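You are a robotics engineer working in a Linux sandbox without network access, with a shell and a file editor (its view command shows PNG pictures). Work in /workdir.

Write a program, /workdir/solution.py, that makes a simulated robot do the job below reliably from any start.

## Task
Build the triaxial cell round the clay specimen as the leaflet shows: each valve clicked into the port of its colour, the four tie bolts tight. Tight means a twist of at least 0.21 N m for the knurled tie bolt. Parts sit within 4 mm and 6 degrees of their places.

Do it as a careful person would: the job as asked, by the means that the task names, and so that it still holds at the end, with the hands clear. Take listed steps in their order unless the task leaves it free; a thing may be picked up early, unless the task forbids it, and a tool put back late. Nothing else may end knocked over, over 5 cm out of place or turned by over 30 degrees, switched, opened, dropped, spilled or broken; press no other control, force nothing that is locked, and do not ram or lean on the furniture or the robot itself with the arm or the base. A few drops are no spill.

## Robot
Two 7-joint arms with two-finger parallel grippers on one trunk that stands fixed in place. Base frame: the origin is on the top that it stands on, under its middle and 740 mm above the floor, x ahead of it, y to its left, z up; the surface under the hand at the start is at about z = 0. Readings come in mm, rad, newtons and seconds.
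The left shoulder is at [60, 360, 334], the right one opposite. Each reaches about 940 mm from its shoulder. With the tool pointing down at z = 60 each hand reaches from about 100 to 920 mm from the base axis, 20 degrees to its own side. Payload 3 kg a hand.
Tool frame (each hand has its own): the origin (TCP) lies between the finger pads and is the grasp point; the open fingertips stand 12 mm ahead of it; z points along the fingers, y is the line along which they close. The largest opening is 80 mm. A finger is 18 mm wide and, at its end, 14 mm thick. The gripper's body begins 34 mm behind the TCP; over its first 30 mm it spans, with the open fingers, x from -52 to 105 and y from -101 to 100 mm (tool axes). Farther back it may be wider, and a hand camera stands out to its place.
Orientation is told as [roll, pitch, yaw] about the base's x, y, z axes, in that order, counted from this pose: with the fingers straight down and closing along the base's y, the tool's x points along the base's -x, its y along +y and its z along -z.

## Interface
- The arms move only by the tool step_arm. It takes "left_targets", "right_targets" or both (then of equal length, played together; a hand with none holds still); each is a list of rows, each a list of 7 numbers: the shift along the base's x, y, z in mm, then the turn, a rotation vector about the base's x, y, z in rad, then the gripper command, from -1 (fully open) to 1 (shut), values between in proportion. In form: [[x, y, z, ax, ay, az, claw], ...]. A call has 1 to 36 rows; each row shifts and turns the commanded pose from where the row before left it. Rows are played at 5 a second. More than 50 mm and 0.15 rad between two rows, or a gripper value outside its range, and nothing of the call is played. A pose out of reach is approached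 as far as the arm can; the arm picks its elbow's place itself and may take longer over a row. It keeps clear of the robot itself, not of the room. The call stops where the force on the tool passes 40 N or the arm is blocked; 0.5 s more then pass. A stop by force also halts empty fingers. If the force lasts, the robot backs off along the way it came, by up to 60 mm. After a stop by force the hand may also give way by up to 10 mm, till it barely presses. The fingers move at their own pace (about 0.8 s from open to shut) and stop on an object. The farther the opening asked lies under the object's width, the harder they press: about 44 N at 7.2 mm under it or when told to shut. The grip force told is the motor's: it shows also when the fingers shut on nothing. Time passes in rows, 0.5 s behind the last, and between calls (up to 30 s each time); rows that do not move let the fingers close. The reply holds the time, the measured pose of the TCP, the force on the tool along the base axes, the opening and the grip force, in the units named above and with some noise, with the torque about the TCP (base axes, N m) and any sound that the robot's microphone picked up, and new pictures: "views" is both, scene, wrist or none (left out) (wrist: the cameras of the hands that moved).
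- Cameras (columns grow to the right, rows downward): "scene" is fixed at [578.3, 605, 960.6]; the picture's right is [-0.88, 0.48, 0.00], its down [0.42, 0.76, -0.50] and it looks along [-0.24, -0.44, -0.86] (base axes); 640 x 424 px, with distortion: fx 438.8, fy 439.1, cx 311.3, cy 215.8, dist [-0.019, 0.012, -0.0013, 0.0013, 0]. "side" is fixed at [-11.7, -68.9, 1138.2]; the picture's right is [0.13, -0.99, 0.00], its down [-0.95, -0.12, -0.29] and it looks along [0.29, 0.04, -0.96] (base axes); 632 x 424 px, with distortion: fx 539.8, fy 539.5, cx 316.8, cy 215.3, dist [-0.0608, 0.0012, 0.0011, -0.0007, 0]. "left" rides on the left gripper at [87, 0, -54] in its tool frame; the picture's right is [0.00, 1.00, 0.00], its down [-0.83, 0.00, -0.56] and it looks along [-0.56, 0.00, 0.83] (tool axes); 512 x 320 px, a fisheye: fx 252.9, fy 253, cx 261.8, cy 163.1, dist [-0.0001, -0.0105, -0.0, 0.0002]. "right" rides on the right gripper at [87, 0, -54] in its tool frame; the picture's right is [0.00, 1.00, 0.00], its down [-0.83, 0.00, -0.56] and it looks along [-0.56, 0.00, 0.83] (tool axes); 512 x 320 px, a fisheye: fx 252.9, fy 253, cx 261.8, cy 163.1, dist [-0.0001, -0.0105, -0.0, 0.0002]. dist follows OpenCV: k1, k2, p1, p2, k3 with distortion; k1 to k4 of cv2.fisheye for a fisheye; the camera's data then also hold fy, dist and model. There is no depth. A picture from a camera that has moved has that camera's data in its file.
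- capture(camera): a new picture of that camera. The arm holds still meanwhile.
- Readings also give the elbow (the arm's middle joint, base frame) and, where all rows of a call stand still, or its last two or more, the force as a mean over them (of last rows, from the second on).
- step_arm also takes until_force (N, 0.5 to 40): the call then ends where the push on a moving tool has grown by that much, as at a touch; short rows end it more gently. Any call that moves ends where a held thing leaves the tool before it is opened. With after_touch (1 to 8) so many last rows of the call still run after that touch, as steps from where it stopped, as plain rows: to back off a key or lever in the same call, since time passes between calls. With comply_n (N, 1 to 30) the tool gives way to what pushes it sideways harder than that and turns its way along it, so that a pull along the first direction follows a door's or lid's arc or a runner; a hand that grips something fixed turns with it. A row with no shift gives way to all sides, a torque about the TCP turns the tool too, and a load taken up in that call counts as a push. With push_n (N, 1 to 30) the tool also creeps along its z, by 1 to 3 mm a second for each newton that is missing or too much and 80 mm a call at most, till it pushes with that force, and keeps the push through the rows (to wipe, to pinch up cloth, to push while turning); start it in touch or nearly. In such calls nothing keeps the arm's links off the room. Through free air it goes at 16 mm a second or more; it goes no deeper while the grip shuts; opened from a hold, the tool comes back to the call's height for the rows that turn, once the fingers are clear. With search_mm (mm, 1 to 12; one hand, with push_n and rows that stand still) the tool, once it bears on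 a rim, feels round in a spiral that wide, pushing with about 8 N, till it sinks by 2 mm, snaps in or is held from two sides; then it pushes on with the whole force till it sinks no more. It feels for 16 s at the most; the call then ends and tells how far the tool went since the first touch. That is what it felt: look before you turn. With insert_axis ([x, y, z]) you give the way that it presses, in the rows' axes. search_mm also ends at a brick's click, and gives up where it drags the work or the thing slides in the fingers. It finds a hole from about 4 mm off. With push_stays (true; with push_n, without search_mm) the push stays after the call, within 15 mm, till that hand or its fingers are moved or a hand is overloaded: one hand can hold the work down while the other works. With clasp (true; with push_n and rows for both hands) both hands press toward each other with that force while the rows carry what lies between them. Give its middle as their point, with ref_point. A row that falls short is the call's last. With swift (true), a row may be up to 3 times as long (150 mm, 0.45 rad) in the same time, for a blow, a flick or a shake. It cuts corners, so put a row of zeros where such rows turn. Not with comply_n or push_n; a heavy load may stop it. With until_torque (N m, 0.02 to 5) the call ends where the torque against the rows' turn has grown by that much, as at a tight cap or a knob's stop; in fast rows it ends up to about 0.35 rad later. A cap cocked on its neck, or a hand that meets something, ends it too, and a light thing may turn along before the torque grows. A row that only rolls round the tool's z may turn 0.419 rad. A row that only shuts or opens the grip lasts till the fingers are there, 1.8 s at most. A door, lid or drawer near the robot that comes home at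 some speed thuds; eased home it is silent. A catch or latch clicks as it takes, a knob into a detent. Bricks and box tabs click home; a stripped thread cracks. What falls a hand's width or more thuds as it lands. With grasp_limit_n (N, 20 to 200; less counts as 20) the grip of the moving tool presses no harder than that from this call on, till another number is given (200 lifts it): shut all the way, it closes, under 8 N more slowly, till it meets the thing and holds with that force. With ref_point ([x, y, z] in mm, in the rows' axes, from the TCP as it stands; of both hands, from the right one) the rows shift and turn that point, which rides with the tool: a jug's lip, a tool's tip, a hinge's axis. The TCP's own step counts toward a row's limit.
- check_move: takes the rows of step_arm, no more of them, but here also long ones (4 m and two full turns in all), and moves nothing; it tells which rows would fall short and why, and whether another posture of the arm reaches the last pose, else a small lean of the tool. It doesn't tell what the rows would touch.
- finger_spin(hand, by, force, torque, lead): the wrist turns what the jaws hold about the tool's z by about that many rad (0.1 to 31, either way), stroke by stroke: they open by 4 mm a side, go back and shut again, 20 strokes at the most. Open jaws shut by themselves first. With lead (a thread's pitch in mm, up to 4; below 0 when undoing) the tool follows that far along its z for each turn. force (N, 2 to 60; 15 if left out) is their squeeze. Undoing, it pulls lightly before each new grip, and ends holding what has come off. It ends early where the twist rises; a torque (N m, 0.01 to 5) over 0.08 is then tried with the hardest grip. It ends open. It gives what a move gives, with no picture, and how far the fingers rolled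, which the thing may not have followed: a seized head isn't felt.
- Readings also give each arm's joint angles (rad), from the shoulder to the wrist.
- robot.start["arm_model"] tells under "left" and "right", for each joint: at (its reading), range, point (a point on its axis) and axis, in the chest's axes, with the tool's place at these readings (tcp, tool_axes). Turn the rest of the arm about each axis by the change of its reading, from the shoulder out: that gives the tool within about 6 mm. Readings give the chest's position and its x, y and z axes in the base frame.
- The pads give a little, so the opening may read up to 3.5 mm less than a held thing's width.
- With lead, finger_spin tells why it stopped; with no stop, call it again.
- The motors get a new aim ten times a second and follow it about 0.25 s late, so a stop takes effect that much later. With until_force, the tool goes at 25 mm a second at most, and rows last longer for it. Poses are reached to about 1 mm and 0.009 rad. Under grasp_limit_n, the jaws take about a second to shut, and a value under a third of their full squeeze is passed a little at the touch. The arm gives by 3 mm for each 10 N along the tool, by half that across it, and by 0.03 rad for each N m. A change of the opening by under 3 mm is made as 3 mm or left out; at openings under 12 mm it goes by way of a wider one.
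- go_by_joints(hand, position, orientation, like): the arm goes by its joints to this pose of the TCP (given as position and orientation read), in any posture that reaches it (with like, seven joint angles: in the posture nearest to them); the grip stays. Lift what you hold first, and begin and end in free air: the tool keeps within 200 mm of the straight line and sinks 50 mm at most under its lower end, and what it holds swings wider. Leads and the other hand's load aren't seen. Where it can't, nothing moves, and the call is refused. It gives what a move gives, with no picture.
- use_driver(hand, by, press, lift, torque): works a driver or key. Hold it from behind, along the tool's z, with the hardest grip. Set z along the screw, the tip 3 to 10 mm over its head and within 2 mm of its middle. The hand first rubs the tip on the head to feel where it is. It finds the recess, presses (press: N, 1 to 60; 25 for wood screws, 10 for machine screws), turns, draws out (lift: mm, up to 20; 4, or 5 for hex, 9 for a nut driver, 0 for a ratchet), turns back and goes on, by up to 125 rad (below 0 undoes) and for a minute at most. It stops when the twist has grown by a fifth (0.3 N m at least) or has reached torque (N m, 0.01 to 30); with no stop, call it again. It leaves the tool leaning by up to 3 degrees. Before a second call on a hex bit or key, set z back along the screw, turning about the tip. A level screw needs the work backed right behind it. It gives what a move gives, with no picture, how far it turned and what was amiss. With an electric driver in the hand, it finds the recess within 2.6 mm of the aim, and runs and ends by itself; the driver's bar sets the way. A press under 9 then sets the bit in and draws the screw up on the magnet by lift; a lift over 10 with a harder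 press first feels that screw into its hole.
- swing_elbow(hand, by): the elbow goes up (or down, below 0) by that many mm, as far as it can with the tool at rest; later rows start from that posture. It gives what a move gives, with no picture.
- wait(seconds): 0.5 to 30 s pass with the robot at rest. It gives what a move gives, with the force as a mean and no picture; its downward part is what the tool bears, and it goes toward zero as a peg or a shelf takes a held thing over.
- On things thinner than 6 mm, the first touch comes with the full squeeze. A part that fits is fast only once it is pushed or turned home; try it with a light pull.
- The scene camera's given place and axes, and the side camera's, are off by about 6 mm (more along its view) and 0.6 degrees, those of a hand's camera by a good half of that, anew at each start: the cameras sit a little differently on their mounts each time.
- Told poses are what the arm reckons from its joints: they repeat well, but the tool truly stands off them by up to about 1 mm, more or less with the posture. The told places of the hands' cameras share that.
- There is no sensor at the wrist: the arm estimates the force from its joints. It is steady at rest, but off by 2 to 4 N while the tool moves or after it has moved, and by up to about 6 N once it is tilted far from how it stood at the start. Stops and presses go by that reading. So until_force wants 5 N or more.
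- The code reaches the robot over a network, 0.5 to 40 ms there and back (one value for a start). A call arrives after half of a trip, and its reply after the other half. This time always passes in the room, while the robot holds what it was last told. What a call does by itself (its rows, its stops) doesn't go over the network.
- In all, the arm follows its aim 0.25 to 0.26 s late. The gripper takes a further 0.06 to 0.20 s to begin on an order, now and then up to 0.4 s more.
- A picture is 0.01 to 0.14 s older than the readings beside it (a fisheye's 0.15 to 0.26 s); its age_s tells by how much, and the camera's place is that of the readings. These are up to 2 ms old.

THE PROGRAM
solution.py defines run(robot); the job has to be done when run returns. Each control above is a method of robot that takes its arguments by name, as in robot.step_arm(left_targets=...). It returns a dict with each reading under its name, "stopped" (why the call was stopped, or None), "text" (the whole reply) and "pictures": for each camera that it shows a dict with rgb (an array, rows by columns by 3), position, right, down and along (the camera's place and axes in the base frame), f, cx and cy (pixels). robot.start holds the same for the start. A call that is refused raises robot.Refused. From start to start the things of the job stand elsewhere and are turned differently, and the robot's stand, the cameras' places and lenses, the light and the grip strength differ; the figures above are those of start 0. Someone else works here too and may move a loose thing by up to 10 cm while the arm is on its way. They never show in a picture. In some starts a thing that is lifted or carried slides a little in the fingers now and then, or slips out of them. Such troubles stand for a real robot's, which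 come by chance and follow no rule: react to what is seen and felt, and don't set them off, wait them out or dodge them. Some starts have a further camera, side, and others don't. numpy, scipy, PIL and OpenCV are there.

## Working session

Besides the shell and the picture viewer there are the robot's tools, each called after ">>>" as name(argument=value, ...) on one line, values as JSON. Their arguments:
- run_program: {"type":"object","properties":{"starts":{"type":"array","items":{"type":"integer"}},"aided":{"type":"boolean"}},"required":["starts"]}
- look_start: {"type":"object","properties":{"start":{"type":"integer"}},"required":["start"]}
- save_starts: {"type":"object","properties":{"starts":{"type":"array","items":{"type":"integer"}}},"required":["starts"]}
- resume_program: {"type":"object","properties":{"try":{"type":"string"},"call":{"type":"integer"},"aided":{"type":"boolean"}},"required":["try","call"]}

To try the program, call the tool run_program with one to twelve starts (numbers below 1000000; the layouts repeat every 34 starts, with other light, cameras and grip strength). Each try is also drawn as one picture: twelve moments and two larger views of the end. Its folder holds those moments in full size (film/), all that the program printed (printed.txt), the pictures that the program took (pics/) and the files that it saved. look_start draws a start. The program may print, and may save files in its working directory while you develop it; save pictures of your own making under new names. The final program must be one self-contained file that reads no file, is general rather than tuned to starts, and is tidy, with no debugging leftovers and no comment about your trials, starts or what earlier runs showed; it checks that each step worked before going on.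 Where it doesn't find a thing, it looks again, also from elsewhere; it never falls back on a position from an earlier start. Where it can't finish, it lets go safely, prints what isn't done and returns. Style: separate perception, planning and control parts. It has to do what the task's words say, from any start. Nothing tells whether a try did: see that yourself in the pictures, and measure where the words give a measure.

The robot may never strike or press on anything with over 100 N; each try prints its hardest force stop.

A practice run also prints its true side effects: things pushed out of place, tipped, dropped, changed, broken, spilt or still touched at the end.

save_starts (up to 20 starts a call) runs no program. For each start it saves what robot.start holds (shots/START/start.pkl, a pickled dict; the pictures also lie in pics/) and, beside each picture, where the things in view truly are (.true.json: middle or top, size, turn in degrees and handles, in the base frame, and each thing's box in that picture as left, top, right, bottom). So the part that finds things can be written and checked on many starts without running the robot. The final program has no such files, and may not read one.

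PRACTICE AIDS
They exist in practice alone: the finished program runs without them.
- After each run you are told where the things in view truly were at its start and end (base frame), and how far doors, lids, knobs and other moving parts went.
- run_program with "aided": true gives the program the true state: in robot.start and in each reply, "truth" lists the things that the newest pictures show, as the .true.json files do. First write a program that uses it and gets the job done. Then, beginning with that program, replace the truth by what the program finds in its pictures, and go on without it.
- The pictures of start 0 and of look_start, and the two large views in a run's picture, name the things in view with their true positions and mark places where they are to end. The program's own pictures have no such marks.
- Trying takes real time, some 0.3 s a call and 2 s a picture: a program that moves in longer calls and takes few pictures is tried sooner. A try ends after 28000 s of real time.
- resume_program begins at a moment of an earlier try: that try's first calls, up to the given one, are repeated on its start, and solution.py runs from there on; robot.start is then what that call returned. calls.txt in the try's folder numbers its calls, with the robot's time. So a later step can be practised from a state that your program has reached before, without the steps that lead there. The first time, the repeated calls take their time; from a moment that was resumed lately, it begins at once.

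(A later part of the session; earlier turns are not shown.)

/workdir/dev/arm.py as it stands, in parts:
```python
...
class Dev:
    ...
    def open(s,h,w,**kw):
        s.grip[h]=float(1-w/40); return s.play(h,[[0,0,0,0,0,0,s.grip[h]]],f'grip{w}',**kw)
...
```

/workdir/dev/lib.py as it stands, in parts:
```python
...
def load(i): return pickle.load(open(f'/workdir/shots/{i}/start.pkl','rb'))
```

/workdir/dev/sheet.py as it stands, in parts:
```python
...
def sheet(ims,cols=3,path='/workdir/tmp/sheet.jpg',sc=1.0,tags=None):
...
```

>>> run_program(starts=[34,38,39,40,44,45,46,59], aided=true)

```text
start 34: the program ran to its end; ended at 40 s after 38 calls; force stops 0; side effects: none; picture: runs/016_start34/film.png
truly, at the start (base frame, mm): cell base middle [312.0, 41.0, 22.0], turned 92.0 degrees; porous stone middle [258.0, 288.0, 20.0], turned -94.0 degrees; porous stone middle [253.0, 218.0, 20.0], turned -94.0 degrees; clay specimen middle [13.0, 217.0, 38.0], turned 38.0 degrees; specimen top cap middle [485.0, 466.0, 11.0], turned -168.0 degrees; seal ring middle [264.0, 382.0, 20.0], turned -94.0 degrees; clear chamber middle [392.0, 354.0, 70.0], turned -70.0 degrees; top plate middle [399.0, -118.0, 23.0], turned -88.0 degrees; loading piston middle [253.0, -305.0, 64.0], turned -92.0 degrees; piston anvil middle [426.0, -206.0, 11.0], turned -95.0 degrees; red valve middle [164.0, -285.0, 9.0], turned -72.0 degrees; blue valve middle [469.0, 92.0, 9.0], turned 80.0 degrees; green valve middle [296.0, -385.0, 9.0], turned -49.0 degrees; yellow valve middle [499.0, -1.0, 9.0], turned -63.0 degrees; knurled tie bolt middle [303.0, -307.0, 102.0], turned -92.0 degrees; knurled tie bolt middle [353.0, -308.0, 102.0], turned -92.0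 degrees
truly, at the end (base frame, mm): cell base middle [312.0, 41.0, 22.0], turned 92.0 degrees; porous stone middle [258.0, 288.0, 20.0], turned -94.0 degrees; porous stone middle [253.0, 218.0, 20.0], turned -94.0 degrees; clay specimen middle [13.0, 217.0, 38.0], turned 38.0 degrees; specimen top cap middle [485.0, 466.0, 11.0], turned -168.0 degrees; seal ring middle [264.0, 382.0, 20.0], turned -94.0 degrees; clear chamber middle [392.0, 354.0, 70.0], turned -70.0 degrees; top plate middle [399.0, -118.0, 23.0], turned -88.0 degrees; loading piston middle [253.0, -305.0, 64.0], turned -92.0 degrees; piston anvil middle [426.0, -206.0, 11.0], turned -95.0 degrees; red valve middle [164.0, -285.0, 9.0], turned -72.0 degrees; blue valve middle [469.0, 92.0, 9.0], turned 80.0 degrees; green valve middle [296.0, -385.0, 9.0], turned -49.0 degrees; yellow valve middle [499.0, -1.0, 9.0], turned -63.0 degrees; knurled tie bolt middle [303.0, -307.0, 102.0], turned -92.0 degrees; knurled tie bolt middle [353.0, -308.0, 102.0], turned -92.0 degrees

start 38: the program ran to its end; ended at 42 s after 39 calls; force stops 0; side effects: none; picture: runs/016_start38/film.png
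truly, at the start (base frame, mm): cell base middle [214.0, 153.0, 22.0], turned -97.0 degrees; porous stone middle [230.0, 423.0, 20.0], turned -106.0 degrees; porous stone middle [210.0, 356.0, 20.0], turned -106.0 degrees; clay specimen middle [23.0, 105.0, 38.0], turned -13.0 degrees; specimen top cap middle [372.0, 269.0, 11.0], turned 173.0 degrees; seal ring middle [257.0, 514.0, 20.0], turned -106.0 degrees; clear chamber middle [424.0, 564.0, 70.0], turned 128.0 degrees; top plate middle [326.0, -15.0, 23.0], turned -92.0 degrees; loading piston middle [139.0, -201.0, 64.0], turned -93.0 degrees; piston anvil middle [59.0, -137.0, 11.0], turned -133.0 degrees; red valve middle [206.0, -289.0, 9.0], turned -84.0 degrees; blue valve middle [84.0, 115.0, 9.0], turned 137.0 degrees; green valve middle [359.0, 119.0, 9.0], turned 7.0 degrees; yellow valve middle [271.0, -122.0, 9.0], turned 144.0 degrees; knurled tie bolt middle [189.0, -203.0, 102.0], turned -93.0 degrees; knurled tie bolt middle [239.0, -206.0, 102.0], turned -93.0 degrees
truly, at the end (base frame, mm): cell base middle [214.0, 153.0, 22.0], turned -97.0 degrees; porous stone middle [230.0, 423.0, 20.0], turned -106.0 degrees; porous stone middle [210.0, 356.0, 20.0], turned -106.0 degrees; clay specimen middle [23.0, 105.0, 38.0], turned -13.0 degrees; specimen top cap middle [372.0, 269.0, 11.0], turned 173.0 degrees; seal ring middle [257.0, 514.0, 20.0], turned -106.0 degrees; clear chamber middle [424.0, 564.0, 70.0], turned 128.0 degrees; top plate middle [326.0, -15.0, 23.0], turned -92.0 degrees; loading piston middle [139.0, -201.0, 64.0], turned -93.0 degrees; piston anvil middle [59.0, -137.0, 11.0], turned -133.0 degrees; red valve middle [206.0, -289.0, 9.0], turned -84.0 degrees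; blue valve middle [84.0, 115.0, 9.0], turned 137.0 degrees; green valve middle [359.0, 119.0, 9.0], turned 7.0 degrees; yellow valve middle [271.0, -122.0, 9.0], turned 144.0 degrees; knurled tie bolt middle [189.0, -203.0, 102.0], turned -93.0 degrees; knurled tie bolt middle [239.0, -206.0, 102.0], turned -93.0 degrees

start 39: the program ran to its end; ended at 42 s after 38 calls; force stops 0; side effects: none; picture: runs/016_start39/film.png
truly, at the start (base frame, mm): cell base middle [314.0, 40.0, 22.0], turned -95.0 degrees; porous stone middle [263.0, 315.0, 20.0], turned -81.0 degrees; porous stone middle [274.0, 246.0, 20.0], turned -81.0 degrees; clay specimen middle [141.0, 85.0, 38.0], turned -120.0 degrees; specimen top cap middle [548.0, 409.0, 11.0], turned 173.0 degrees; seal ring middle [249.0, 409.0, 20.0], turned -81.0 degrees; clear chamber middle [452.0, 335.0, 70.0], turned 107.0 degrees; top plate middle [430.0, -162.0, 23.0], turned 0.0 degrees; loading piston middle [238.0, -354.0, 64.0], turned -85.0 degrees; piston anvil middle [339.0, -109.0, 11.0], turned -30.0 degrees; red valve middle [212.0, -201.0, 9.0], turned 135.0 degrees; blue valve middle [496.0, 7.0, 9.0], turned 101.0 degrees; green valve middle [295.0, -166.0, 9.0], turned 25.0 degrees; yellow valve middle [165.0, -284.0, 9.0], turned -166.0 degrees; knurled tie bolt middle [288.0, -350.0, 102.0], turned -85.0 degrees; knurled tie bolt middle [338.0, -346.0, 102.0], turned -85.0 degrees
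truly, at the end (base frame, mm): cell base middle [314.0, 40.0, 22.0], turned -95.0 degrees; porous stone middle [263.0, 315.0, 20.0], turned -81.0 degrees; porous stone middle [274.0, 246.0, 20.0], turned -81.0 degrees; clay specimen middle [141.0, 85.0, 38.0], turned -120.0 degrees; specimen top cap middle [548.0, 409.0, 11.0], turned 173.0 degrees; seal ring middle [249.0, 409.0, 20.0], turned -81.0 degrees; clear chamber middle [452.0, 335.0, 70.0], turned 107.0 degrees; top plate middle [430.0, -162.0, 23.0], turned 0.0 degrees; loading piston middle [238.0, -354.0, 64.0], turned -85.0 degrees; piston anvil middle [339.0, -109.0, 11.0], turned -30.0 degrees; red valve middle [212.0, -201.0, 9.0], turned 135.0 degrees; blue valve middle [496.0, 7.0, 9.0], turned 101.0 degrees; green valve middle [295.0, -166.0, 9.0], turned 25.0 degrees; yellow valve middle [165.0, -284.0, 9.0], turned -166.0 degrees; knurled tie bolt middle [288.0, -350.0, 102.0], turned -85.0 degrees; knurled tie bolt middle [338.0, -346.0, 102.0], turned -85.0 degrees

start 40: the program ran to its end; ended at 45 s after 40 calls; force stops 0; side effects: none; picture: runs/016_start40/film.png
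truly, at the start (base frame, mm): cell base middle [295.0, 110.0, 22.0], turned 88.0 degrees; porous stone middle [278.0, 365.0, 20.0], turned -84.0 degrees; porous stone middle [286.0, 295.0, 20.0], turned -84.0 degrees; clay specimen middle [140.0, 267.0, 38.0], turned 75.0 degrees; specimen top cap middle [464.0, 459.0, 11.0], turned -76.0 degrees; seal ring middle [269.0, 459.0, 20.0], turned -84.0 degrees; clear chamber middle [431.0, 279.0, 70.0], turned -149.0 degrees; top plate middle [386.0, -78.0, 23.0], turned 175.0 degrees; loading piston middle [329.0, -319.0, 64.0], turned -67.0 degrees; piston anvil middle [471.0, 36.0, 11.0], turned 10.0 degrees; red valve middle [232.0, -209.0, 9.0], turned -109.0 degrees; blue valve middle [487.0, 133.0, 9.0], turned -110.0 degrees; green valve middle [147.0, -60.0, 9.0], turned 165.0 degrees; yellow valve middle [486.0, -127.0, 9.0], turned 71.0 degrees; knurled tie bolt middle [375.0, -300.0, 102.0], turned -67.0 degrees; knurled tie bolt middle [421.0, -281.0, 102.0], turned -67.0 degrees
truly, at the end (base frame, mm): cell base middle [295.0, 110.0, 22.0], turned 88.0 degrees; porous stone middle [278.0, 365.0, 20.0], turned -84.0 degrees; porous stone middle [286.0, 295.0, 20.0], turned -84.0 degrees; clay specimen middle [140.0, 267.0, 38.0], turned 75.0 degrees; specimen top cap middle [464.0, 459.0, 11.0], turned -76.0 degrees; seal ring middle [269.0, 459.0, 20.0], turned -84.0 degrees; clear chamber middle [431.0, 279.0, 70.0], turned -149.0 degrees; top plate middle [386.0, -78.0, 23.0], turned 175.0 degrees; loading piston middle [329.0, -319.0, 64.0], turned -67.0 degrees; piston anvil middle [471.0, 36.0, 11.0], turned 10.0 degrees; red valve middle [232.0, -209.0, 9.0], turned -109.0 degrees; blue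 valve middle [487.0, 133.0, 9.0], turned -110.0 degrees; green valve middle [147.0, -60.0, 9.0], turned 165.0 degrees; yellow valve middle [486.0, -127.0, 9.0], turned 71.0 degrees; knurled tie bolt middle [375.0, -300.0, 102.0], turned -67.0 degrees; knurled tie bolt middle [421.0, -281.0, 102.0], turned -67.0 degrees

start 44: the program ran to its end; ended at 37 s after 38 calls; force stops 0; side effects: none; picture: runs/016_start44/film.png
truly, at the start (base frame, mm): cell base middle [264.0, 46.0, 22.0], turned 90.0 degrees; porous stone middle [270.0, 307.0, 20.0], turned -86.0 degrees; porous stone middle [274.0, 238.0, 20.0], turned -86.0 degrees; clay specimen middle [98.0, 232.0, 38.0], turned 18.0 degrees; specimen top cap middle [372.0, 288.0, 11.0], turned 38.0 degrees; seal ring middle [264.0, 402.0, 20.0], turned -86.0 degrees; clear chamber middle [398.0, 447.0, 70.0], turned -81.0 degrees; top plate middle [355.0, -134.0, 23.0], turned -180.0 degrees; loading piston middle [236.0, -327.0, 64.0], turned -92.0 degrees; piston anvil middle [171.0, -359.0, 11.0], turned 115.0 degrees; red valve middle [470.0, -47.0, 9.0], turned 80.0 degrees; blue valve middle [520.0, -217.0, 9.0], turned 177.0 degrees; green valve middle [187.0, -219.0, 9.0], turned -140.0 degrees; yellow valve middle [144.0, 168.0, 9.0], turned 115.0 degrees; knurled tie bolt middle [286.0, -328.0, 102.0], turned -92.0 degrees; knurled tie bolt middle [336.0, -330.0, 102.0], turned -92.0 degrees
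truly, at the end (base frame, mm): cell base middle [264.0, 46.0, 22.0], turned 90.0 degrees; porous stone middle [270.0, 307.0, 20.0], turned -86.0 degrees; porous stone middle [274.0, 238.0, 20.0], turned -86.0 degrees; clay specimen middle [98.0, 232.0, 38.0], turned 18.0 degrees; specimen top cap middle [372.0, 288.0, 11.0], turned 38.0 degrees; seal ring middle [264.0, 402.0, 20.0], turned -86.0 degrees; clear chamber middle [398.0, 447.0, 70.0], turned -81.0 degrees; top plate middle [355.0, -134.0, 23.0], turned -180.0 degrees; loading piston middle [236.0, -327.0, 64.0], turned -92.0 degrees; piston anvil middle [171.0, -359.0, 11.0], turned 115.0 degrees; red valve middle [470.0, -47.0, 9.0], turned 80.0 degrees; blue valve middle [520.0, -217.0, 9.0], turned 177.0 degrees; green valve middle [187.0, -219.0, 9.0], turned -140.0 degrees; yellow valve middle [144.0, 168.0, 9.0], turned 115.0 degrees; knurled tie bolt middle [286.0, -328.0, 102.0], turned -92.0 degrees; knurled tie bolt middle [336.0, -330.0, 102.0], turned -92.0 degrees

start 45: the program ran to its end; ended at 44 s after 39 calls; force stops 0; side effects: none; picture: runs/016_start45/film.png
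truly, at the start (base frame, mm): cell base middle [400.0, 132.0, 22.0], turned -17.0 degrees; porous stone middle [360.0, 383.0, 20.0], turned -91.0 degrees; porous stone middle [359.0, 313.0, 20.0], turned -91.0 degrees; clay specimen middle [181.0, 545.0, 38.0], turned 116.0 degrees; specimen top cap middle [478.0, 315.0, 11.0], turned 35.0 degrees; seal ring middle [361.0, 478.0, 20.0], turned -91.0 degrees; clear chamber middle [507.0, 542.0, 70.0], turned 65.0 degrees; top plate middle [380.0, -71.0, 23.0], turned 24.0 degrees; loading piston middle [231.0, -220.0, 64.0], turned -86.0 degrees; piston anvil middle [345.0, -332.0, 11.0], turned -88.0 degrees; red valve middle [498.0, -36.0, 9.0], turned -172.0 degrees; blue valve middle [146.0, -165.0, 9.0], turned -158.0 degrees; green valve middle [218.0, 180.0, 9.0], turned -78.0 degrees; yellow valve middle [447.0, -282.0, 9.0], turned -68.0 degrees; knurled tie bolt middle [281.0, -216.0, 102.0], turned -86.0 degrees; knurled tie bolt middle [331.0, -213.0, 102.0], turned -86.0 degrees
truly, at the end (base frame, mm): cell base middle [400.0, 132.0, 22.0], turned -17.0 degrees; porous stone middle [360.0, 383.0, 20.0], turned -91.0 degrees; porous stone middle [359.0, 313.0, 20.0], turned -91.0 degrees; clay specimen middle [181.0, 545.0, 38.0], turned 116.0 degrees; specimen top cap middle [478.0, 315.0, 11.0], turned 35.0 degrees; seal ring middle [361.0, 478.0, 20.0], turned -91.0 degrees; clear chamber middle [507.0, 542.0, 70.0], turned 65.0 degrees; top plate middle [380.0, -71.0, 23.0], turned 24.0 degrees; loading piston middle [231.0, -220.0, 64.0], turned -86.0 degrees; piston anvil middle [345.0, -332.0, 11.0], turned -88.0 degrees; red valve middle [498.0, -36.0, 9.0], turned -172.0 degrees; blue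 valve middle [146.0, -165.0, 9.0], turned -158.0 degrees; green valve middle [218.0, 180.0, 9.0], turned -78.0 degrees; yellow valve middle [447.0, -282.0, 9.0], turned -68.0 degrees; knurled tie bolt middle [281.0, -216.0, 102.0], turned -86.0 degrees; knurled tie bolt middle [331.0, -213.0, 102.0], turned -86.0 degrees

start 46: the program ran to its end; ended at 40 s after 38 calls; force stops 0; side effects: none; picture: runs/016_start46/film.png
truly, at the start (base frame, mm): cell base middle [369.0, 27.0, 22.0], turned -91.0 degrees; porous stone middle [233.0, 267.0, 20.0], turned -79.0 degrees; porous stone middle [246.0, 198.0, 20.0], turned -79.0 degrees; clay specimen middle [341.0, 146.0, 38.0], turned -85.0 degrees; specimen top cap middle [431.0, 350.0, 11.0], turned -98.0 degrees; seal ring middle [215.0, 360.0, 20.0], turned -79.0 degrees; clear chamber middle [473.0, 244.0, 70.0], turned -93.0 degrees; top plate middle [430.0, -195.0, 23.0], turned -120.0 degrees; loading piston middle [308.0, -412.0, 64.0], turned -75.0 degrees; piston anvil middle [280.0, -210.0, 11.0], turned -136.0 degrees; red valve middle [259.0, 9.0, 9.0], turned 40.0 degrees; blue valve middle [177.0, -386.0, 9.0], turned -2.0 degrees; green valve middle [169.0, 1.0, 9.0], turned -157.0 degrees; yellow valve middle [196.0, -75.0, 9.0], turned 165.0 degrees; knurled tie bolt middle [357.0, -399.0, 102.0], turned -75.0 degrees; knurled tie bolt middle [405.0, -386.0, 102.0], turned -75.0 degrees
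truly, at the end (base frame, mm): cell base middle [369.0, 27.0, 22.0], turned -91.0 degrees; porous stone middle [233.0, 267.0, 20.0], turned -79.0 degrees; porous stone middle [246.0, 198.0, 20.0], turned -79.0 degrees; clay specimen middle [341.0, 146.0, 38.0], turned -85.0 degrees; specimen top cap middle [431.0, 350.0, 11.0], turned -98.0 degrees; seal ring middle [215.0, 360.0, 20.0], turned -79.0 degrees; clear chamber middle [473.0, 244.0, 70.0], turned -93.0 degrees; top plate middle [430.0, -195.0, 23.0], turned -120.0 degrees; loading piston middle [308.0, -412.0, 64.0], turned -75.0 degrees; piston anvil middle [280.0, -210.0, 11.0], turned -136.0 degrees; red valve middle [259.0, 9.0, 9.0], turned 40.0 degrees; blue valve middle [177.0, -386.0, 9.0], turned -2.0 degrees; green valve middle [169.0, 1.0, 9.0], turned -157.0 degrees; yellow valve middle [196.0, -75.0, 9.0], turned 165.0 degrees; knurled tie bolt middle [357.0, -399.0, 102.0], turned -75.0 degrees; knurled tie bolt middle [405.0, -386.0, 102.0], turned -75.0 degrees

start 59: the program ran to its end; ended at 41 s after 38 calls; force stops 0; side effects: none; picture: runs/016_start59/film.png
truly, at the start (base frame, mm): cell base middle [351.0, -133.0, 22.0], turned -93.0 degrees; porous stone middle [245.0, 65.0, 20.0], turned -91.0 degrees; porous stone middle [244.0, -5.0, 20.0], turned -91.0 degrees; clay specimen middle [65.0, 78.0, 38.0], turned -36.0 degrees; specimen top cap middle [351.0, 226.0, 11.0], turned -104.0 degrees; seal ring middle [247.0, 160.0, 20.0], turned -91.0 degrees; clear chamber middle [427.0, 82.0, 70.0], turned -2.0 degrees; top plate middle [365.0, -303.0, 23.0], turned 87.0 degrees; loading piston middle [315.0, -584.0, 64.0], turned -77.0 degrees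; piston anvil middle [186.0, -295.0, 11.0], turned -5.0 degrees; red valve middle [141.0, -448.0, 9.0], turned -85.0 degrees; blue valve middle [208.0, -137.0, 9.0], turned 65.0 degrees; green valve middle [323.0, -431.0, 9.0], turned -71.0 degrees; yellow valve middle [473.0, -261.0, 9.0], turned -69.0 degrees; knurled tie bolt middle [364.0, -573.0, 102.0], turned -77.0 degrees; knurled tie bolt middle [413.0, -561.0, 102.0], turned -77.0 degrees
truly, at the end (base frame, mm): cell base middle [351.0, -133.0, 22.0], turned -93.0 degrees; porous stone middle [245.0, 65.0, 20.0], turned -91.0 degrees; porous stone middle [244.0, -5.0, 20.0], turned -91.0 degrees; clay specimen middle [65.0, 78.0, 38.0], turned -36.0 degrees; specimen top cap middle [351.0, 226.0, 11.0], turned -104.0 degrees; seal ring middle [247.0, 160.0, 20.0], turned -91.0 degrees; clear chamber middle [427.0, 82.0, 70.0], turned -2.0 degrees; top plate middle [365.0, -303.0, 23.0], turned 87.0 degrees; loading piston middle [315.0, -584.0, 64.0], turned -77.0 degrees; piston anvil middle [186.0, -295.0, 11.0], turned -5.0 degrees; red valve middle [141.0, -448.0, 9.0], turned -85.0 degrees; blue valve middle [208.0, -137.0, 9.0], turned 65.0 degrees; green valve middle [323.0, -431.0, 9.0], turned -71.0 degrees; yellow valve middle [473.0, -261.0, 9.0], turned -69.0 degrees; knurled tie bolt middle [364.0, -573.0, 102.0], turned -77.0 degrees; knurled tie bolt middle [413.0, -561.0, 102.0], turned -77.0 degrees
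```

```bash
cd /workdir; cat runs/016*/log.txt; cd dev; python3 sheet.py 016 "range(12)" 3 1
```

```text
  plan 0.1s cost 0.3 yaw -57 q [-0.49 -0.48 -0.5   2.24 -0.23  1.34  0.12]
left 470 60 [  0.    0.6 430. ] 0.3 [0.25 0.33 0.27 1.6  0.2  1.74 0.51] 4.1
left 130 110 [  0.    0.6 430. ] 0.5 [ 0.5  -0.66  0.29  2.64  0.54  1.65  0.59] 7.6
left 250 260 [  0.    0.6 430. ] 0.2 [ 0.14 -0.55  0.12  2.56  0.19  1.72  0.19] 10.0
left 480 290 [  0.    0.6 430. ] 0.3 [0.06 0.14 0.06 1.84 0.06 1.75 0.12] 13.0
left 480 540 [  0.    0.6 430. ] 0.2 [-0.32  0.21  0.02  1.75 -0.17  1.76 -0.28] 16.2
left 230 550 [  0.    0.6 430. ] 0.3 [-0.22 -0.51 -0.27  2.52 -0.36  1.68 -0.35] 19.3
  plan 0.0s cost 0.3 yaw 57 q [-0.49 -0.48 -0.5   2.24 -0.23  1.34  0.12]
right 230 550 [  0.    0.6 430. ] 0.2 [-0.22 -0.51 -0.27  2.52 -0.36  1.68 -0.35] 23.9
right 480 540 [  0.    0.6 430. ] 0.3 [-0.32  0.21  0.02  1.75 -0.17  1.76 -0.28] 27.0
right 480 290 [  0.    0.6 430. ] 0.2 [0.06 0.14 0.06 1.84 0.06 1.75 0.12] 29.6
right 250 260 [  0.    0.6 430. ] 0.3 [ 0.14 -0.55  0.12  2.56  0.19  1.72  0.19] 33.3
right 130 110 [  0.    0.6 430. ] 0.3 [ 0.5  -0.67  0.29  2.64  0.54  1.65  0.59] 35.7
right 470 60 [  0.    0.6 430. ] 0.4 [0.25 0.33 0.27 1.6  0.2  1.74 0.51] 39.4
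   gj err [ 0.02  0.   -0.02 -0.   -0.   -0.    0.  ] head pan, tilt: [0.33, 1.133]
   gj err [ 0.  0. -0. -0.  0.  0. -0.] head pan, tilt: [0.33, 1.133]
  plan 0.0s cost 0.4 yaw -57 q [-0.49 -0.48 -0.5   2.24 -0.23  1.34  0.12]
   gj err [ 0.03 -0.   -0.04 -0.    0.01  0.   -0.01] head pan, tilt: [0.33, 1.133]
left 470 60 [  0.    0.6 430. ] 0.3 [0.25 0.33 0.27 1.6  0.2  1.74 0.51] 5.8
   gj err [ 0.01  0.   -0.   -0.   -0.   -0.    0.  ] head pan, tilt: [0.33, 1.133]
left 130 110 [  0.    0.6 430. ] 0.5 [ 0.5  -0.66  0.29  2.64  0.54  1.65  0.59] 9.3
   gj err [ 0.01  0.   -0.01 -0.   -0.   -0.    0.01] head pan, tilt: [0.33, 1.133]
left 250 260 [  0.    0.6 430. ] 0.2 [ 0.14 -0.55  0.12  2.56  0.19  1.72  0.19] 11.7
   gj err [ 0.02 -0.   -0.02  0.    0.01 -0.   -0.01] head pan, tilt: [0.33, 1.133]
left 480 290 [  0.    0.6 430. ] 0.3 [0.06 0.14 0.06 1.84 0.06 1.75 0.12] 14.7
   gj err [ 0.01 -0.   -0.01  0.    0.   -0.   -0.  ] head pan, tilt: [0.33, 1.133]
left 480 540 [  0.    0.6 430. ] 0.2 [-0.32  0.21  0.02  1.75 -0.17  1.76 -0.28] 17.3
   gj err [ 0. -0.  0.  0. -0. -0.  0.] head pan, tilt: [0.33, 1.133]
left 230 550 [  0.    0.6 430. ] 0.3 [-0.22 -0.51 -0.27  2.52 -0.36  1.68 -0.35] 20.4
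   gj err [-0.01  0.    0.01 -0.    0.01  0.   -0.01] head pan, tilt: [0.33, 1.133]
  plan 0.0s cost 0.3 yaw 57 q [-0.49 -0.48 -0.5   2.24 -0.23  1.34  0.12]
   gj err [ 0. -0. -0.  0. -0.  0.  0.] head pan, tilt: [0.33, 1.133]
right 230 550 [  0.    0.6 430. ] 0.2 [-0.22 -0.51 -0.27  2.52 -0.36  1.68 -0.35] 25.7
   gj err [-0.02  0.    0.02 -0.   -0.    0.01  0.  ] head pan, tilt: [0.33, 1.133]
right 480 540 [  0.    0.6 430. ] 0.3 [-0.32  0.21  0.02  1.75 -0.17  1.76 -0.28] 28.8
   gj err [-0.02 -0.    0.02  0.   -0.   -0.    0.  ] head pan, tilt: [0.33, 1.133]
right 480 290 [  0.    0.6 430. ] 0.2 [0.06 0.14 0.06 1.84 0.06 1.75 0.12] 31.4
   gj err [ 0.01  0.   -0.01  0.    0.   -0.   -0.  ] head pan, tilt: [0.33, 1.133]
right 250 260 [  0.    0.6 430. ] 0.3 [ 0.14 -0.55  0.12  2.56  0.19  1.72  0.19] 35.2
   gj err [ 0.02 -0.   -0.01 -0.   -0.01 -0.01  0.01] head pan, tilt: [0.33, 1.133]
right 130 110 [  0.    0.6 430. ] 0.3 [ 0.5  -0.66  0.29  2.64  0.54  1.65  0.59] 37.6
   gj err [ 0.02  0.   -0.02 -0.    0.    0.   -0.  ] head pan, tilt: [0.33, 1.133]
right 470 60 [  0.    0.6 430. ] 0.4 [0.25 0.33 0.27 1.6  0.2  1.74 0.51] 41.1
  plan 0.0s cost 0.3 yaw -57 q [-0.49 -0.48 -0.5   2.24 -0.23  1.34  0.12]
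left 470 60 [  0.    0.6 430. ] 0.2 [0.25 0.33 0.27 1.6  0.2  1.74 0.51] 3.9
left 130 110 [  0.    0.6 430. ] 0.5 [ 0.5  -0.66  0.29  2.64  0.54  1.65  0.59] 7.4
left 250 260 [  0.    0.6 430. ] 0.2 [ 0.14 -0.55  0.12  2.56  0.19  1.72  0.19] 9.9
left 480 290 [  0.    0.6 430. ] 0.3 [0.06 0.14 0.07 1.84 0.06 1.75 0.12] 13.0
left 480 540 [  0.    0.6 430. ] 0.2 [-0.32  0.21  0.02  1.75 -0.17  1.76 -0.28] 16.2
left 230 550 [  0.    0.6 430. ] 0.3 [-0.22 -0.51 -0.27  2.52 -0.36  1.68 -0.35] 19.5
  plan 0.0s cost 0.3 yaw 57 q [-0.49 -0.48 -0.5   2.24 -0.23  1.34  0.12]
right 230 550 [  0.    0.6 430. ] 0.2 [-0.22 -0.51 -0.26  2.52 -0.36  1.68 -0.35] 24.9
right 480 540 [  0.    0.6 430. ] 0.3 [-0.32  0.21  0.02  1.76 -0.17  1.76 -0.28] 28.1
right 480 290 [  0.    0.6 430. ] 0.2 [0.06 0.14 0.06 1.84 0.06 1.75 0.12] 30.7
right 250 260 [  0.    0.6 430. ] 0.3 [ 0.14 -0.55  0.12  2.56  0.19  1.72  0.19] 33.8
right 130 110 [  0.    0.6 430. ] 0.3 [ 0.5  -0.66  0.29  2.64  0.54  1.65  0.59] 37.0
right 470 60 [  0.    0.6 430. ] 0.4 [0.25 0.33 0.27 1.6  0.2  1.74 0.51] 40.5
  plan 0.0s cost 0.4 yaw -57 q [-0.49 -0.48 -0.5   2.24 -0.23  1.34  0.12]
   gj err [ 0.07 -0.   -0.07  0.    0.01  0.   -0.  ] 
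left 470 60 [  0.    0.6 430. ] 0.3 [0.25 0.33 0.27 1.6  0.2  1.74 0.51] 6.6
left 130 110 [  0.    0.6 430. ] 0.5 [ 0.5  -0.66  0.29  2.64  0.54  1.65  0.59] 10.8
left 250 260 [  0.    0.6 430. ] 0.2 [ 0.14 -0.55  0.12  2.56  0.19  1.72  0.19] 13.2
left 480 290 [  0.    0.6 430. ] 0.3 [0.06 0.14 0.06 1.84 0.06 1.75 0.12] 16.2
left 480 540 [  0.    0.6 430. ] 0.2 [-0.32  0.21  0.02  1.75 -0.17  1.76 -0.28] 19.4
left 230 550 [  0.    0.6 430. ] 0.3 [-0.22 -0.51 -0.27  2.52 -0.36  1.68 -0.35] 23.2
  plan 0.0s cost 0.3 yaw 57 q [-0.49 -0.48 -0.5   2.24 -0.23  1.34  0.12]
right 230 550 [  0.    0.6 430. ] 0.2 [-0.22 -0.51 -0.27  2.52 -0.36  1.68 -0.35] 27.7
right 480 540 [  0.    0.6 430. ] 0.3 [-0.32  0.21  0.02  1.75 -0.17  1.76 -0.28] 30.8
right 480 290 [  0.    0.6 430. ] 0.2 [0.06 0.14 0.06 1.84 0.06 1.75 0.12] 33.9
right 250 260 [  0.    0.6 430. ] 0.3 [ 0.14 -0.55  0.12  2.56  0.19  1.72  0.19] 37.1
right 130 110 [  0.    0.6 430. ] 0.3 [ 0.5  -0.66  0.29  2.64  0.54  1.65  0.59] 40.2
right 470 60 [  0.    0.6 430. ] 0.4 [0.25 0.33 0.27 1.6  0.2  1.74 0.51] 43.7
  plan 0.0s cost 0.3 yaw -57 q [-0.49 -0.48 -0.5   2.24 -0.23  1.34  0.12]
left 470 60 [  0.    0.6 430. ] 0.3 [0.25 0.33 0.27 1.6  0.2  1.74 0.51] 3.1
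left 130 110 [  0.    0.6 430. ] 0.5 [ 0.5  -0.66  0.29  2.64  0.54  1.65  0.59] 6.6
left 250 260 [  0.    0.6 430. ] 0.2 [ 0.14 -0.55  0.12  2.56  0.19  1.72  0.19] 9.1
left 480 290 [  0.    0.6 430. ] 0.3 [0.06 0.14 0.06 1.84 0.06 1.75 0.12] 12.1
left 480 540 [  0.    0.6 430. ] 0.2 [-0.32  0.21  0.02  1.75 -0.17  1.76 -0.28] 14.7
left 230 550 [  0.    0.6 430. ] 0.3 [-0.22 -0.51 -0.27  2.52 -0.36  1.68 -0.35] 17.8
  plan 0.0s cost 0.3 yaw 57 q [-0.49 -0.48 -0.5   2.24 -0.23  1.34  0.12]
right 230 550 [  0.    0.6 430. ] 0.2 [-0.22 -0.51 -0.27  2.52 -0.36  1.68 -0.35] 21.9
right 480 540 [  0.    0.6 430. ] 0.3 [-0.32  0.21  0.02  1.76 -0.17  1.76 -0.28] 25.0
right 480 290 [  0.    0.6 430. ] 0.2 [0.06 0.14 0.06 1.85 0.06 1.75 0.12] 27.4
right 250 260 [  0.    0.6 430. ] 0.3 [ 0.14 -0.55  0.12  2.56  0.19  1.72  0.19] 30.4
right 130 110 [  0.    0.6 430. ] 0.3 [ 0.5  -0.67  0.29  2.64  0.54  1.65  0.59] 32.9
right 470 60 [  0.    0.6 430. ] 0.4 [0.25 0.33 0.27 1.6  0.2  1.74 0.51] 36.4
  plan 0.1s cost 0.4 yaw -57 q [-0.49 -0.48 -0.5   2.24 -0.23  1.34  0.12]
left 470 60 [  0.    0.6 430. ] 0.3 [0.25 0.33 0.27 1.6  0.2  1.74 0.51] 6.1
left 130 110 [  0.    0.6 430. ] 0.5 [ 0.5  -0.67  0.29  2.64  0.54  1.65  0.59] 9.6
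left 250 260 [  0.    0.6 430. ] 0.2 [ 0.14 -0.55  0.12  2.56  0.19  1.72  0.19] 12.1
left 480 290 [  0.    0.6 430. ] 0.3 [0.06 0.14 0.06 1.84 0.06 1.75 0.12] 15.1
left 480 540 [  0.    0.6 430. ] 0.2 [-0.32  0.21  0.02  1.75 -0.17  1.76 -0.28] 18.4
left 230 550 [  0.    0.6 430. ] 0.3 [-0.22 -0.51 -0.27  2.52 -0.36  1.68 -0.35] 22.3
  plan 0.0s cost 0.3 yaw 57 q [-0.49 -0.48 -0.5   2.24 -0.23  1.34  0.12]
right 230 550 [  0.    0.6 430. ] 0.2 [-0.22 -0.51 -0.27  2.52 -0.36  1.68 -0.35] 26.9
right 480 540 [  0.    0.6 430. ] 0.3 [-0.32  0.21  0.02  1.76 -0.17  1.76 -0.28] 30.2
right 480 290 [  0.    0.6 430. ] 0.2 [0.06 0.14 0.06 1.84 0.06 1.75 0.12] 33.4
right 250 260 [  0.    0.6 430. ] 0.3 [ 0.14 -0.55  0.12  2.56  0.19  1.72  0.19] 37.2
right 130 110 [  0.    0.6 430. ] 0.3 [ 0.5  -0.67  0.29  2.64  0.54  1.65  0.59] 39.7
right 470 60 [  0.    0.6 430. ] 0.4 [0.25 0.33 0.27 1.6  0.2  1.74 0.51] 43.2
  plan 0.0s cost 0.3 yaw -57 q [-0.49 -0.48 -0.5   2.24 -0.23  1.34  0.12]
left 470 60 [  0.    0.6 430. ] 0.3 [0.25 0.33 0.27 1.6  0.2  1.74 0.51] 4.1
left 130 110 [  0.    0.6 430. ] 0.5 [ 0.5  -0.66  0.29  2.64  0.54  1.65  0.59] 7.5
left 250 260 [  0.    0.6 430. ] 0.2 [ 0.14 -0.55  0.12  2.56  0.19  1.72  0.19] 9.9
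left 480 290 [  0.    0.6 430. ] 0.3 [0.06 0.14 0.06 1.84 0.06 1.75 0.12] 12.8
left 480 540 [  0.    0.6 430. ] 0.2 [-0.32  0.21  0.02  1.75 -0.17  1.76 -0.28] 15.9
left 230 550 [  0.    0.6 430. ] 0.3 [-0.22 -0.51 -0.27  2.52 -0.36  1.68 -0.35] 19.7
  plan 0.0s cost 0.3 yaw 57 q [-0.49 -0.48 -0.5   2.24 -0.23  1.34  0.12]
right 230 550 [  0.    0.6 430. ] 0.2 [-0.22 -0.51 -0.27  2.52 -0.36  1.68 -0.35] 24.3
right 480 540 [  0.    0.6 430. ] 0.3 [-0.32  0.21  0.02  1.75 -0.17  1.76 -0.28] 27.3
right 480 290 [  0.    0.6 430. ] 0.2 [0.06 0.14 0.06 1.84 0.06 1.75 0.12] 29.7
right 250 260 [  0.    0.6 430. ] 0.3 [ 0.14 -0.55  0.12  2.56  0.19  1.72  0.19] 32.7
right 130 110 [  0.    0.6 430. ] 0.3 [ 0.5  -0.66  0.29  2.64  0.54  1.65  0.59] 35.0
right 470 60 [  0.    0.6 430. ] 0.4 [0.25 0.33 0.27 1.6  0.2  1.74 0.51] 38.5
  plan 0.0s cost 0.3 yaw -57 q [-0.7  -0.44 -0.32  2.24 -0.14  1.32  0.04]
left 470 60 [  0.    0.6 430. ] 0.2 [0.25 0.33 0.27 1.6  0.2  1.74 0.51] 3.3
left 130 110 [  0.    0.6 430. ] 0.5 [ 0.5  -0.66  0.29  2.64  0.54  1.65  0.59] 6.8
left 250 260 [  0.    0.6 430. ] 0.2 [ 0.14 -0.55  0.12  2.56  0.19  1.72  0.19] 9.3
left 480 290 [  0.    0.6 430. ] 0.3 [0.06 0.14 0.06 1.84 0.06 1.75 0.12] 12.3
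left 480 540 [  0.    0.6 430. ] 0.2 [-0.32  0.21  0.02  1.75 -0.17  1.76 -0.28] 15.6
left 230 550 [  0.    0.6 430. ] 0.3 [-0.22 -0.51 -0.27  2.52 -0.36  1.68 -0.35] 19.5
  plan 0.0s cost 0.3 yaw 57 q [-0.49 -0.48 -0.5   2.24 -0.23  1.34  0.12]
right 230 550 [  0.    0.6 430. ] 0.2 [-0.22 -0.51 -0.27  2.52 -0.36  1.68 -0.35] 23.5
right 480 540 [  0.    0.6 430. ] 0.3 [-0.32  0.21  0.02  1.75 -0.17  1.76 -0.28] 26.6
right 480 290 [  0.    0.6 430. ] 0.2 [0.06 0.14 0.06 1.84 0.06 1.75 0.12] 29.9
right 250 260 [  0.    0.6 430. ] 0.3 [ 0.14 -0.55  0.12  2.56  0.19  1.72  0.19] 33.7
right 130 110 [  0.    0.6 430. ] 0.3 [ 0.5  -0.67  0.29  2.64  0.54  1.65  0.59] 36.2
right 470 60 [  0.    0.6 430. ] 0.4 [0.25 0.33 0.27 1.6  0.2  1.74 0.51] 39.7
```

View /workdir/tmp/sheet.jpg

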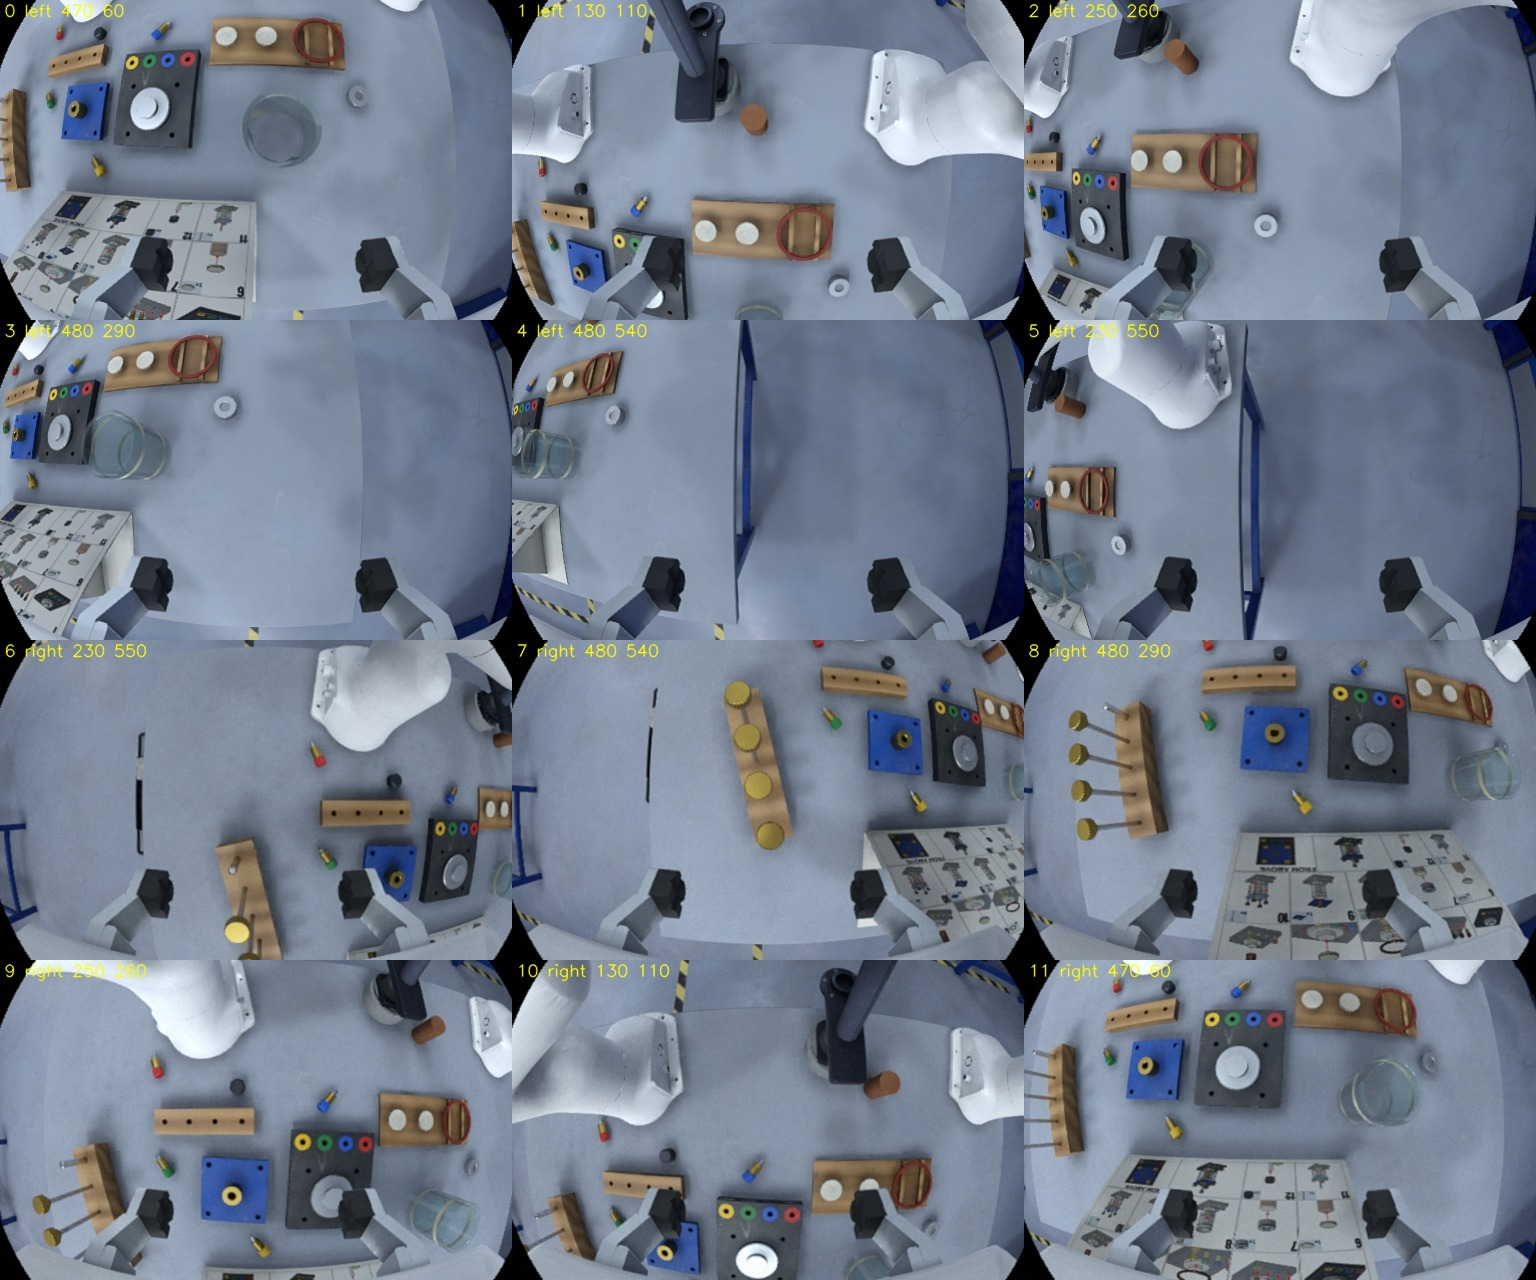

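```bash
cd /workdir/dev && python3 - <<'E'
import pickle,glob,numpy as np
from sheet import sheet
ims=[];tags=[]
for d in sorted(glob.glob('../runs/016*')):
    s=pickle.load(open(d+'/start.pkl','rb')); print(d[-7:],list(s['pictures']),[k for k in s if 'head' in k],[np.round(s['pictures'][c]['position']) for c in s['pictures'] if c in('side','scene')])
    if d.endswith(('38','34')):
        S=pickle.load(open(d+'/shots.pkl','rb'))
        ims+=[s['pictures']['scene']['rgb'][:,:,::-1],S[1]['pic']['rgb'][:,:,::-1],S[10]['pic']['rgb'][:,:,::-1]]; tags+=[d[-2:]]*3
sheet(ims,3,tags=tags)
print([i for i in range(34) if any('head' in k for k in pickle.load(open(f'../shots/{i}/start.pkl','rb')))])
E
```

```text
start34 ['scene', 'right', 'left', 'side'] [] [array([1086.,  792.,  902.]), array([ -51.,  -54., 1115.])]
start38 ['scene', 'right', 'left', 'side'] ['head pan, tilt'] [array([-100.,   21.,  886.]), array([ 165.,  -74., 1518.])]
start39 ['scene', 'right', 'left', 'side'] [] [array([381., 744., 844.]), array([  26.,  -20., 1112.])]
start40 ['scene', 'right', 'left', 'side'] [] [array([1373.,  475., 1569.]), array([ -37.,   25., 1174.])]
start44 ['scene', 'right', 'left', 'side'] [] [array([835., 673., 669.]), array([ -85.,  -66., 1126.])]
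start45 ['scene', 'right', 'left', 'side'] [] [array([ -78., 1130.,  976.]), array([  68.,   10., 1134.])]
start46 ['scene', 'right', 'left', 'side'] [] [array([  83., -649.,  817.]), array([   7., -109., 1067.])]
start59 ['scene', 'right', 'left', 'side'] [] [array([ 893., -754., 1142.]), array([ -13.,   44., 1039.])]
[29]
```

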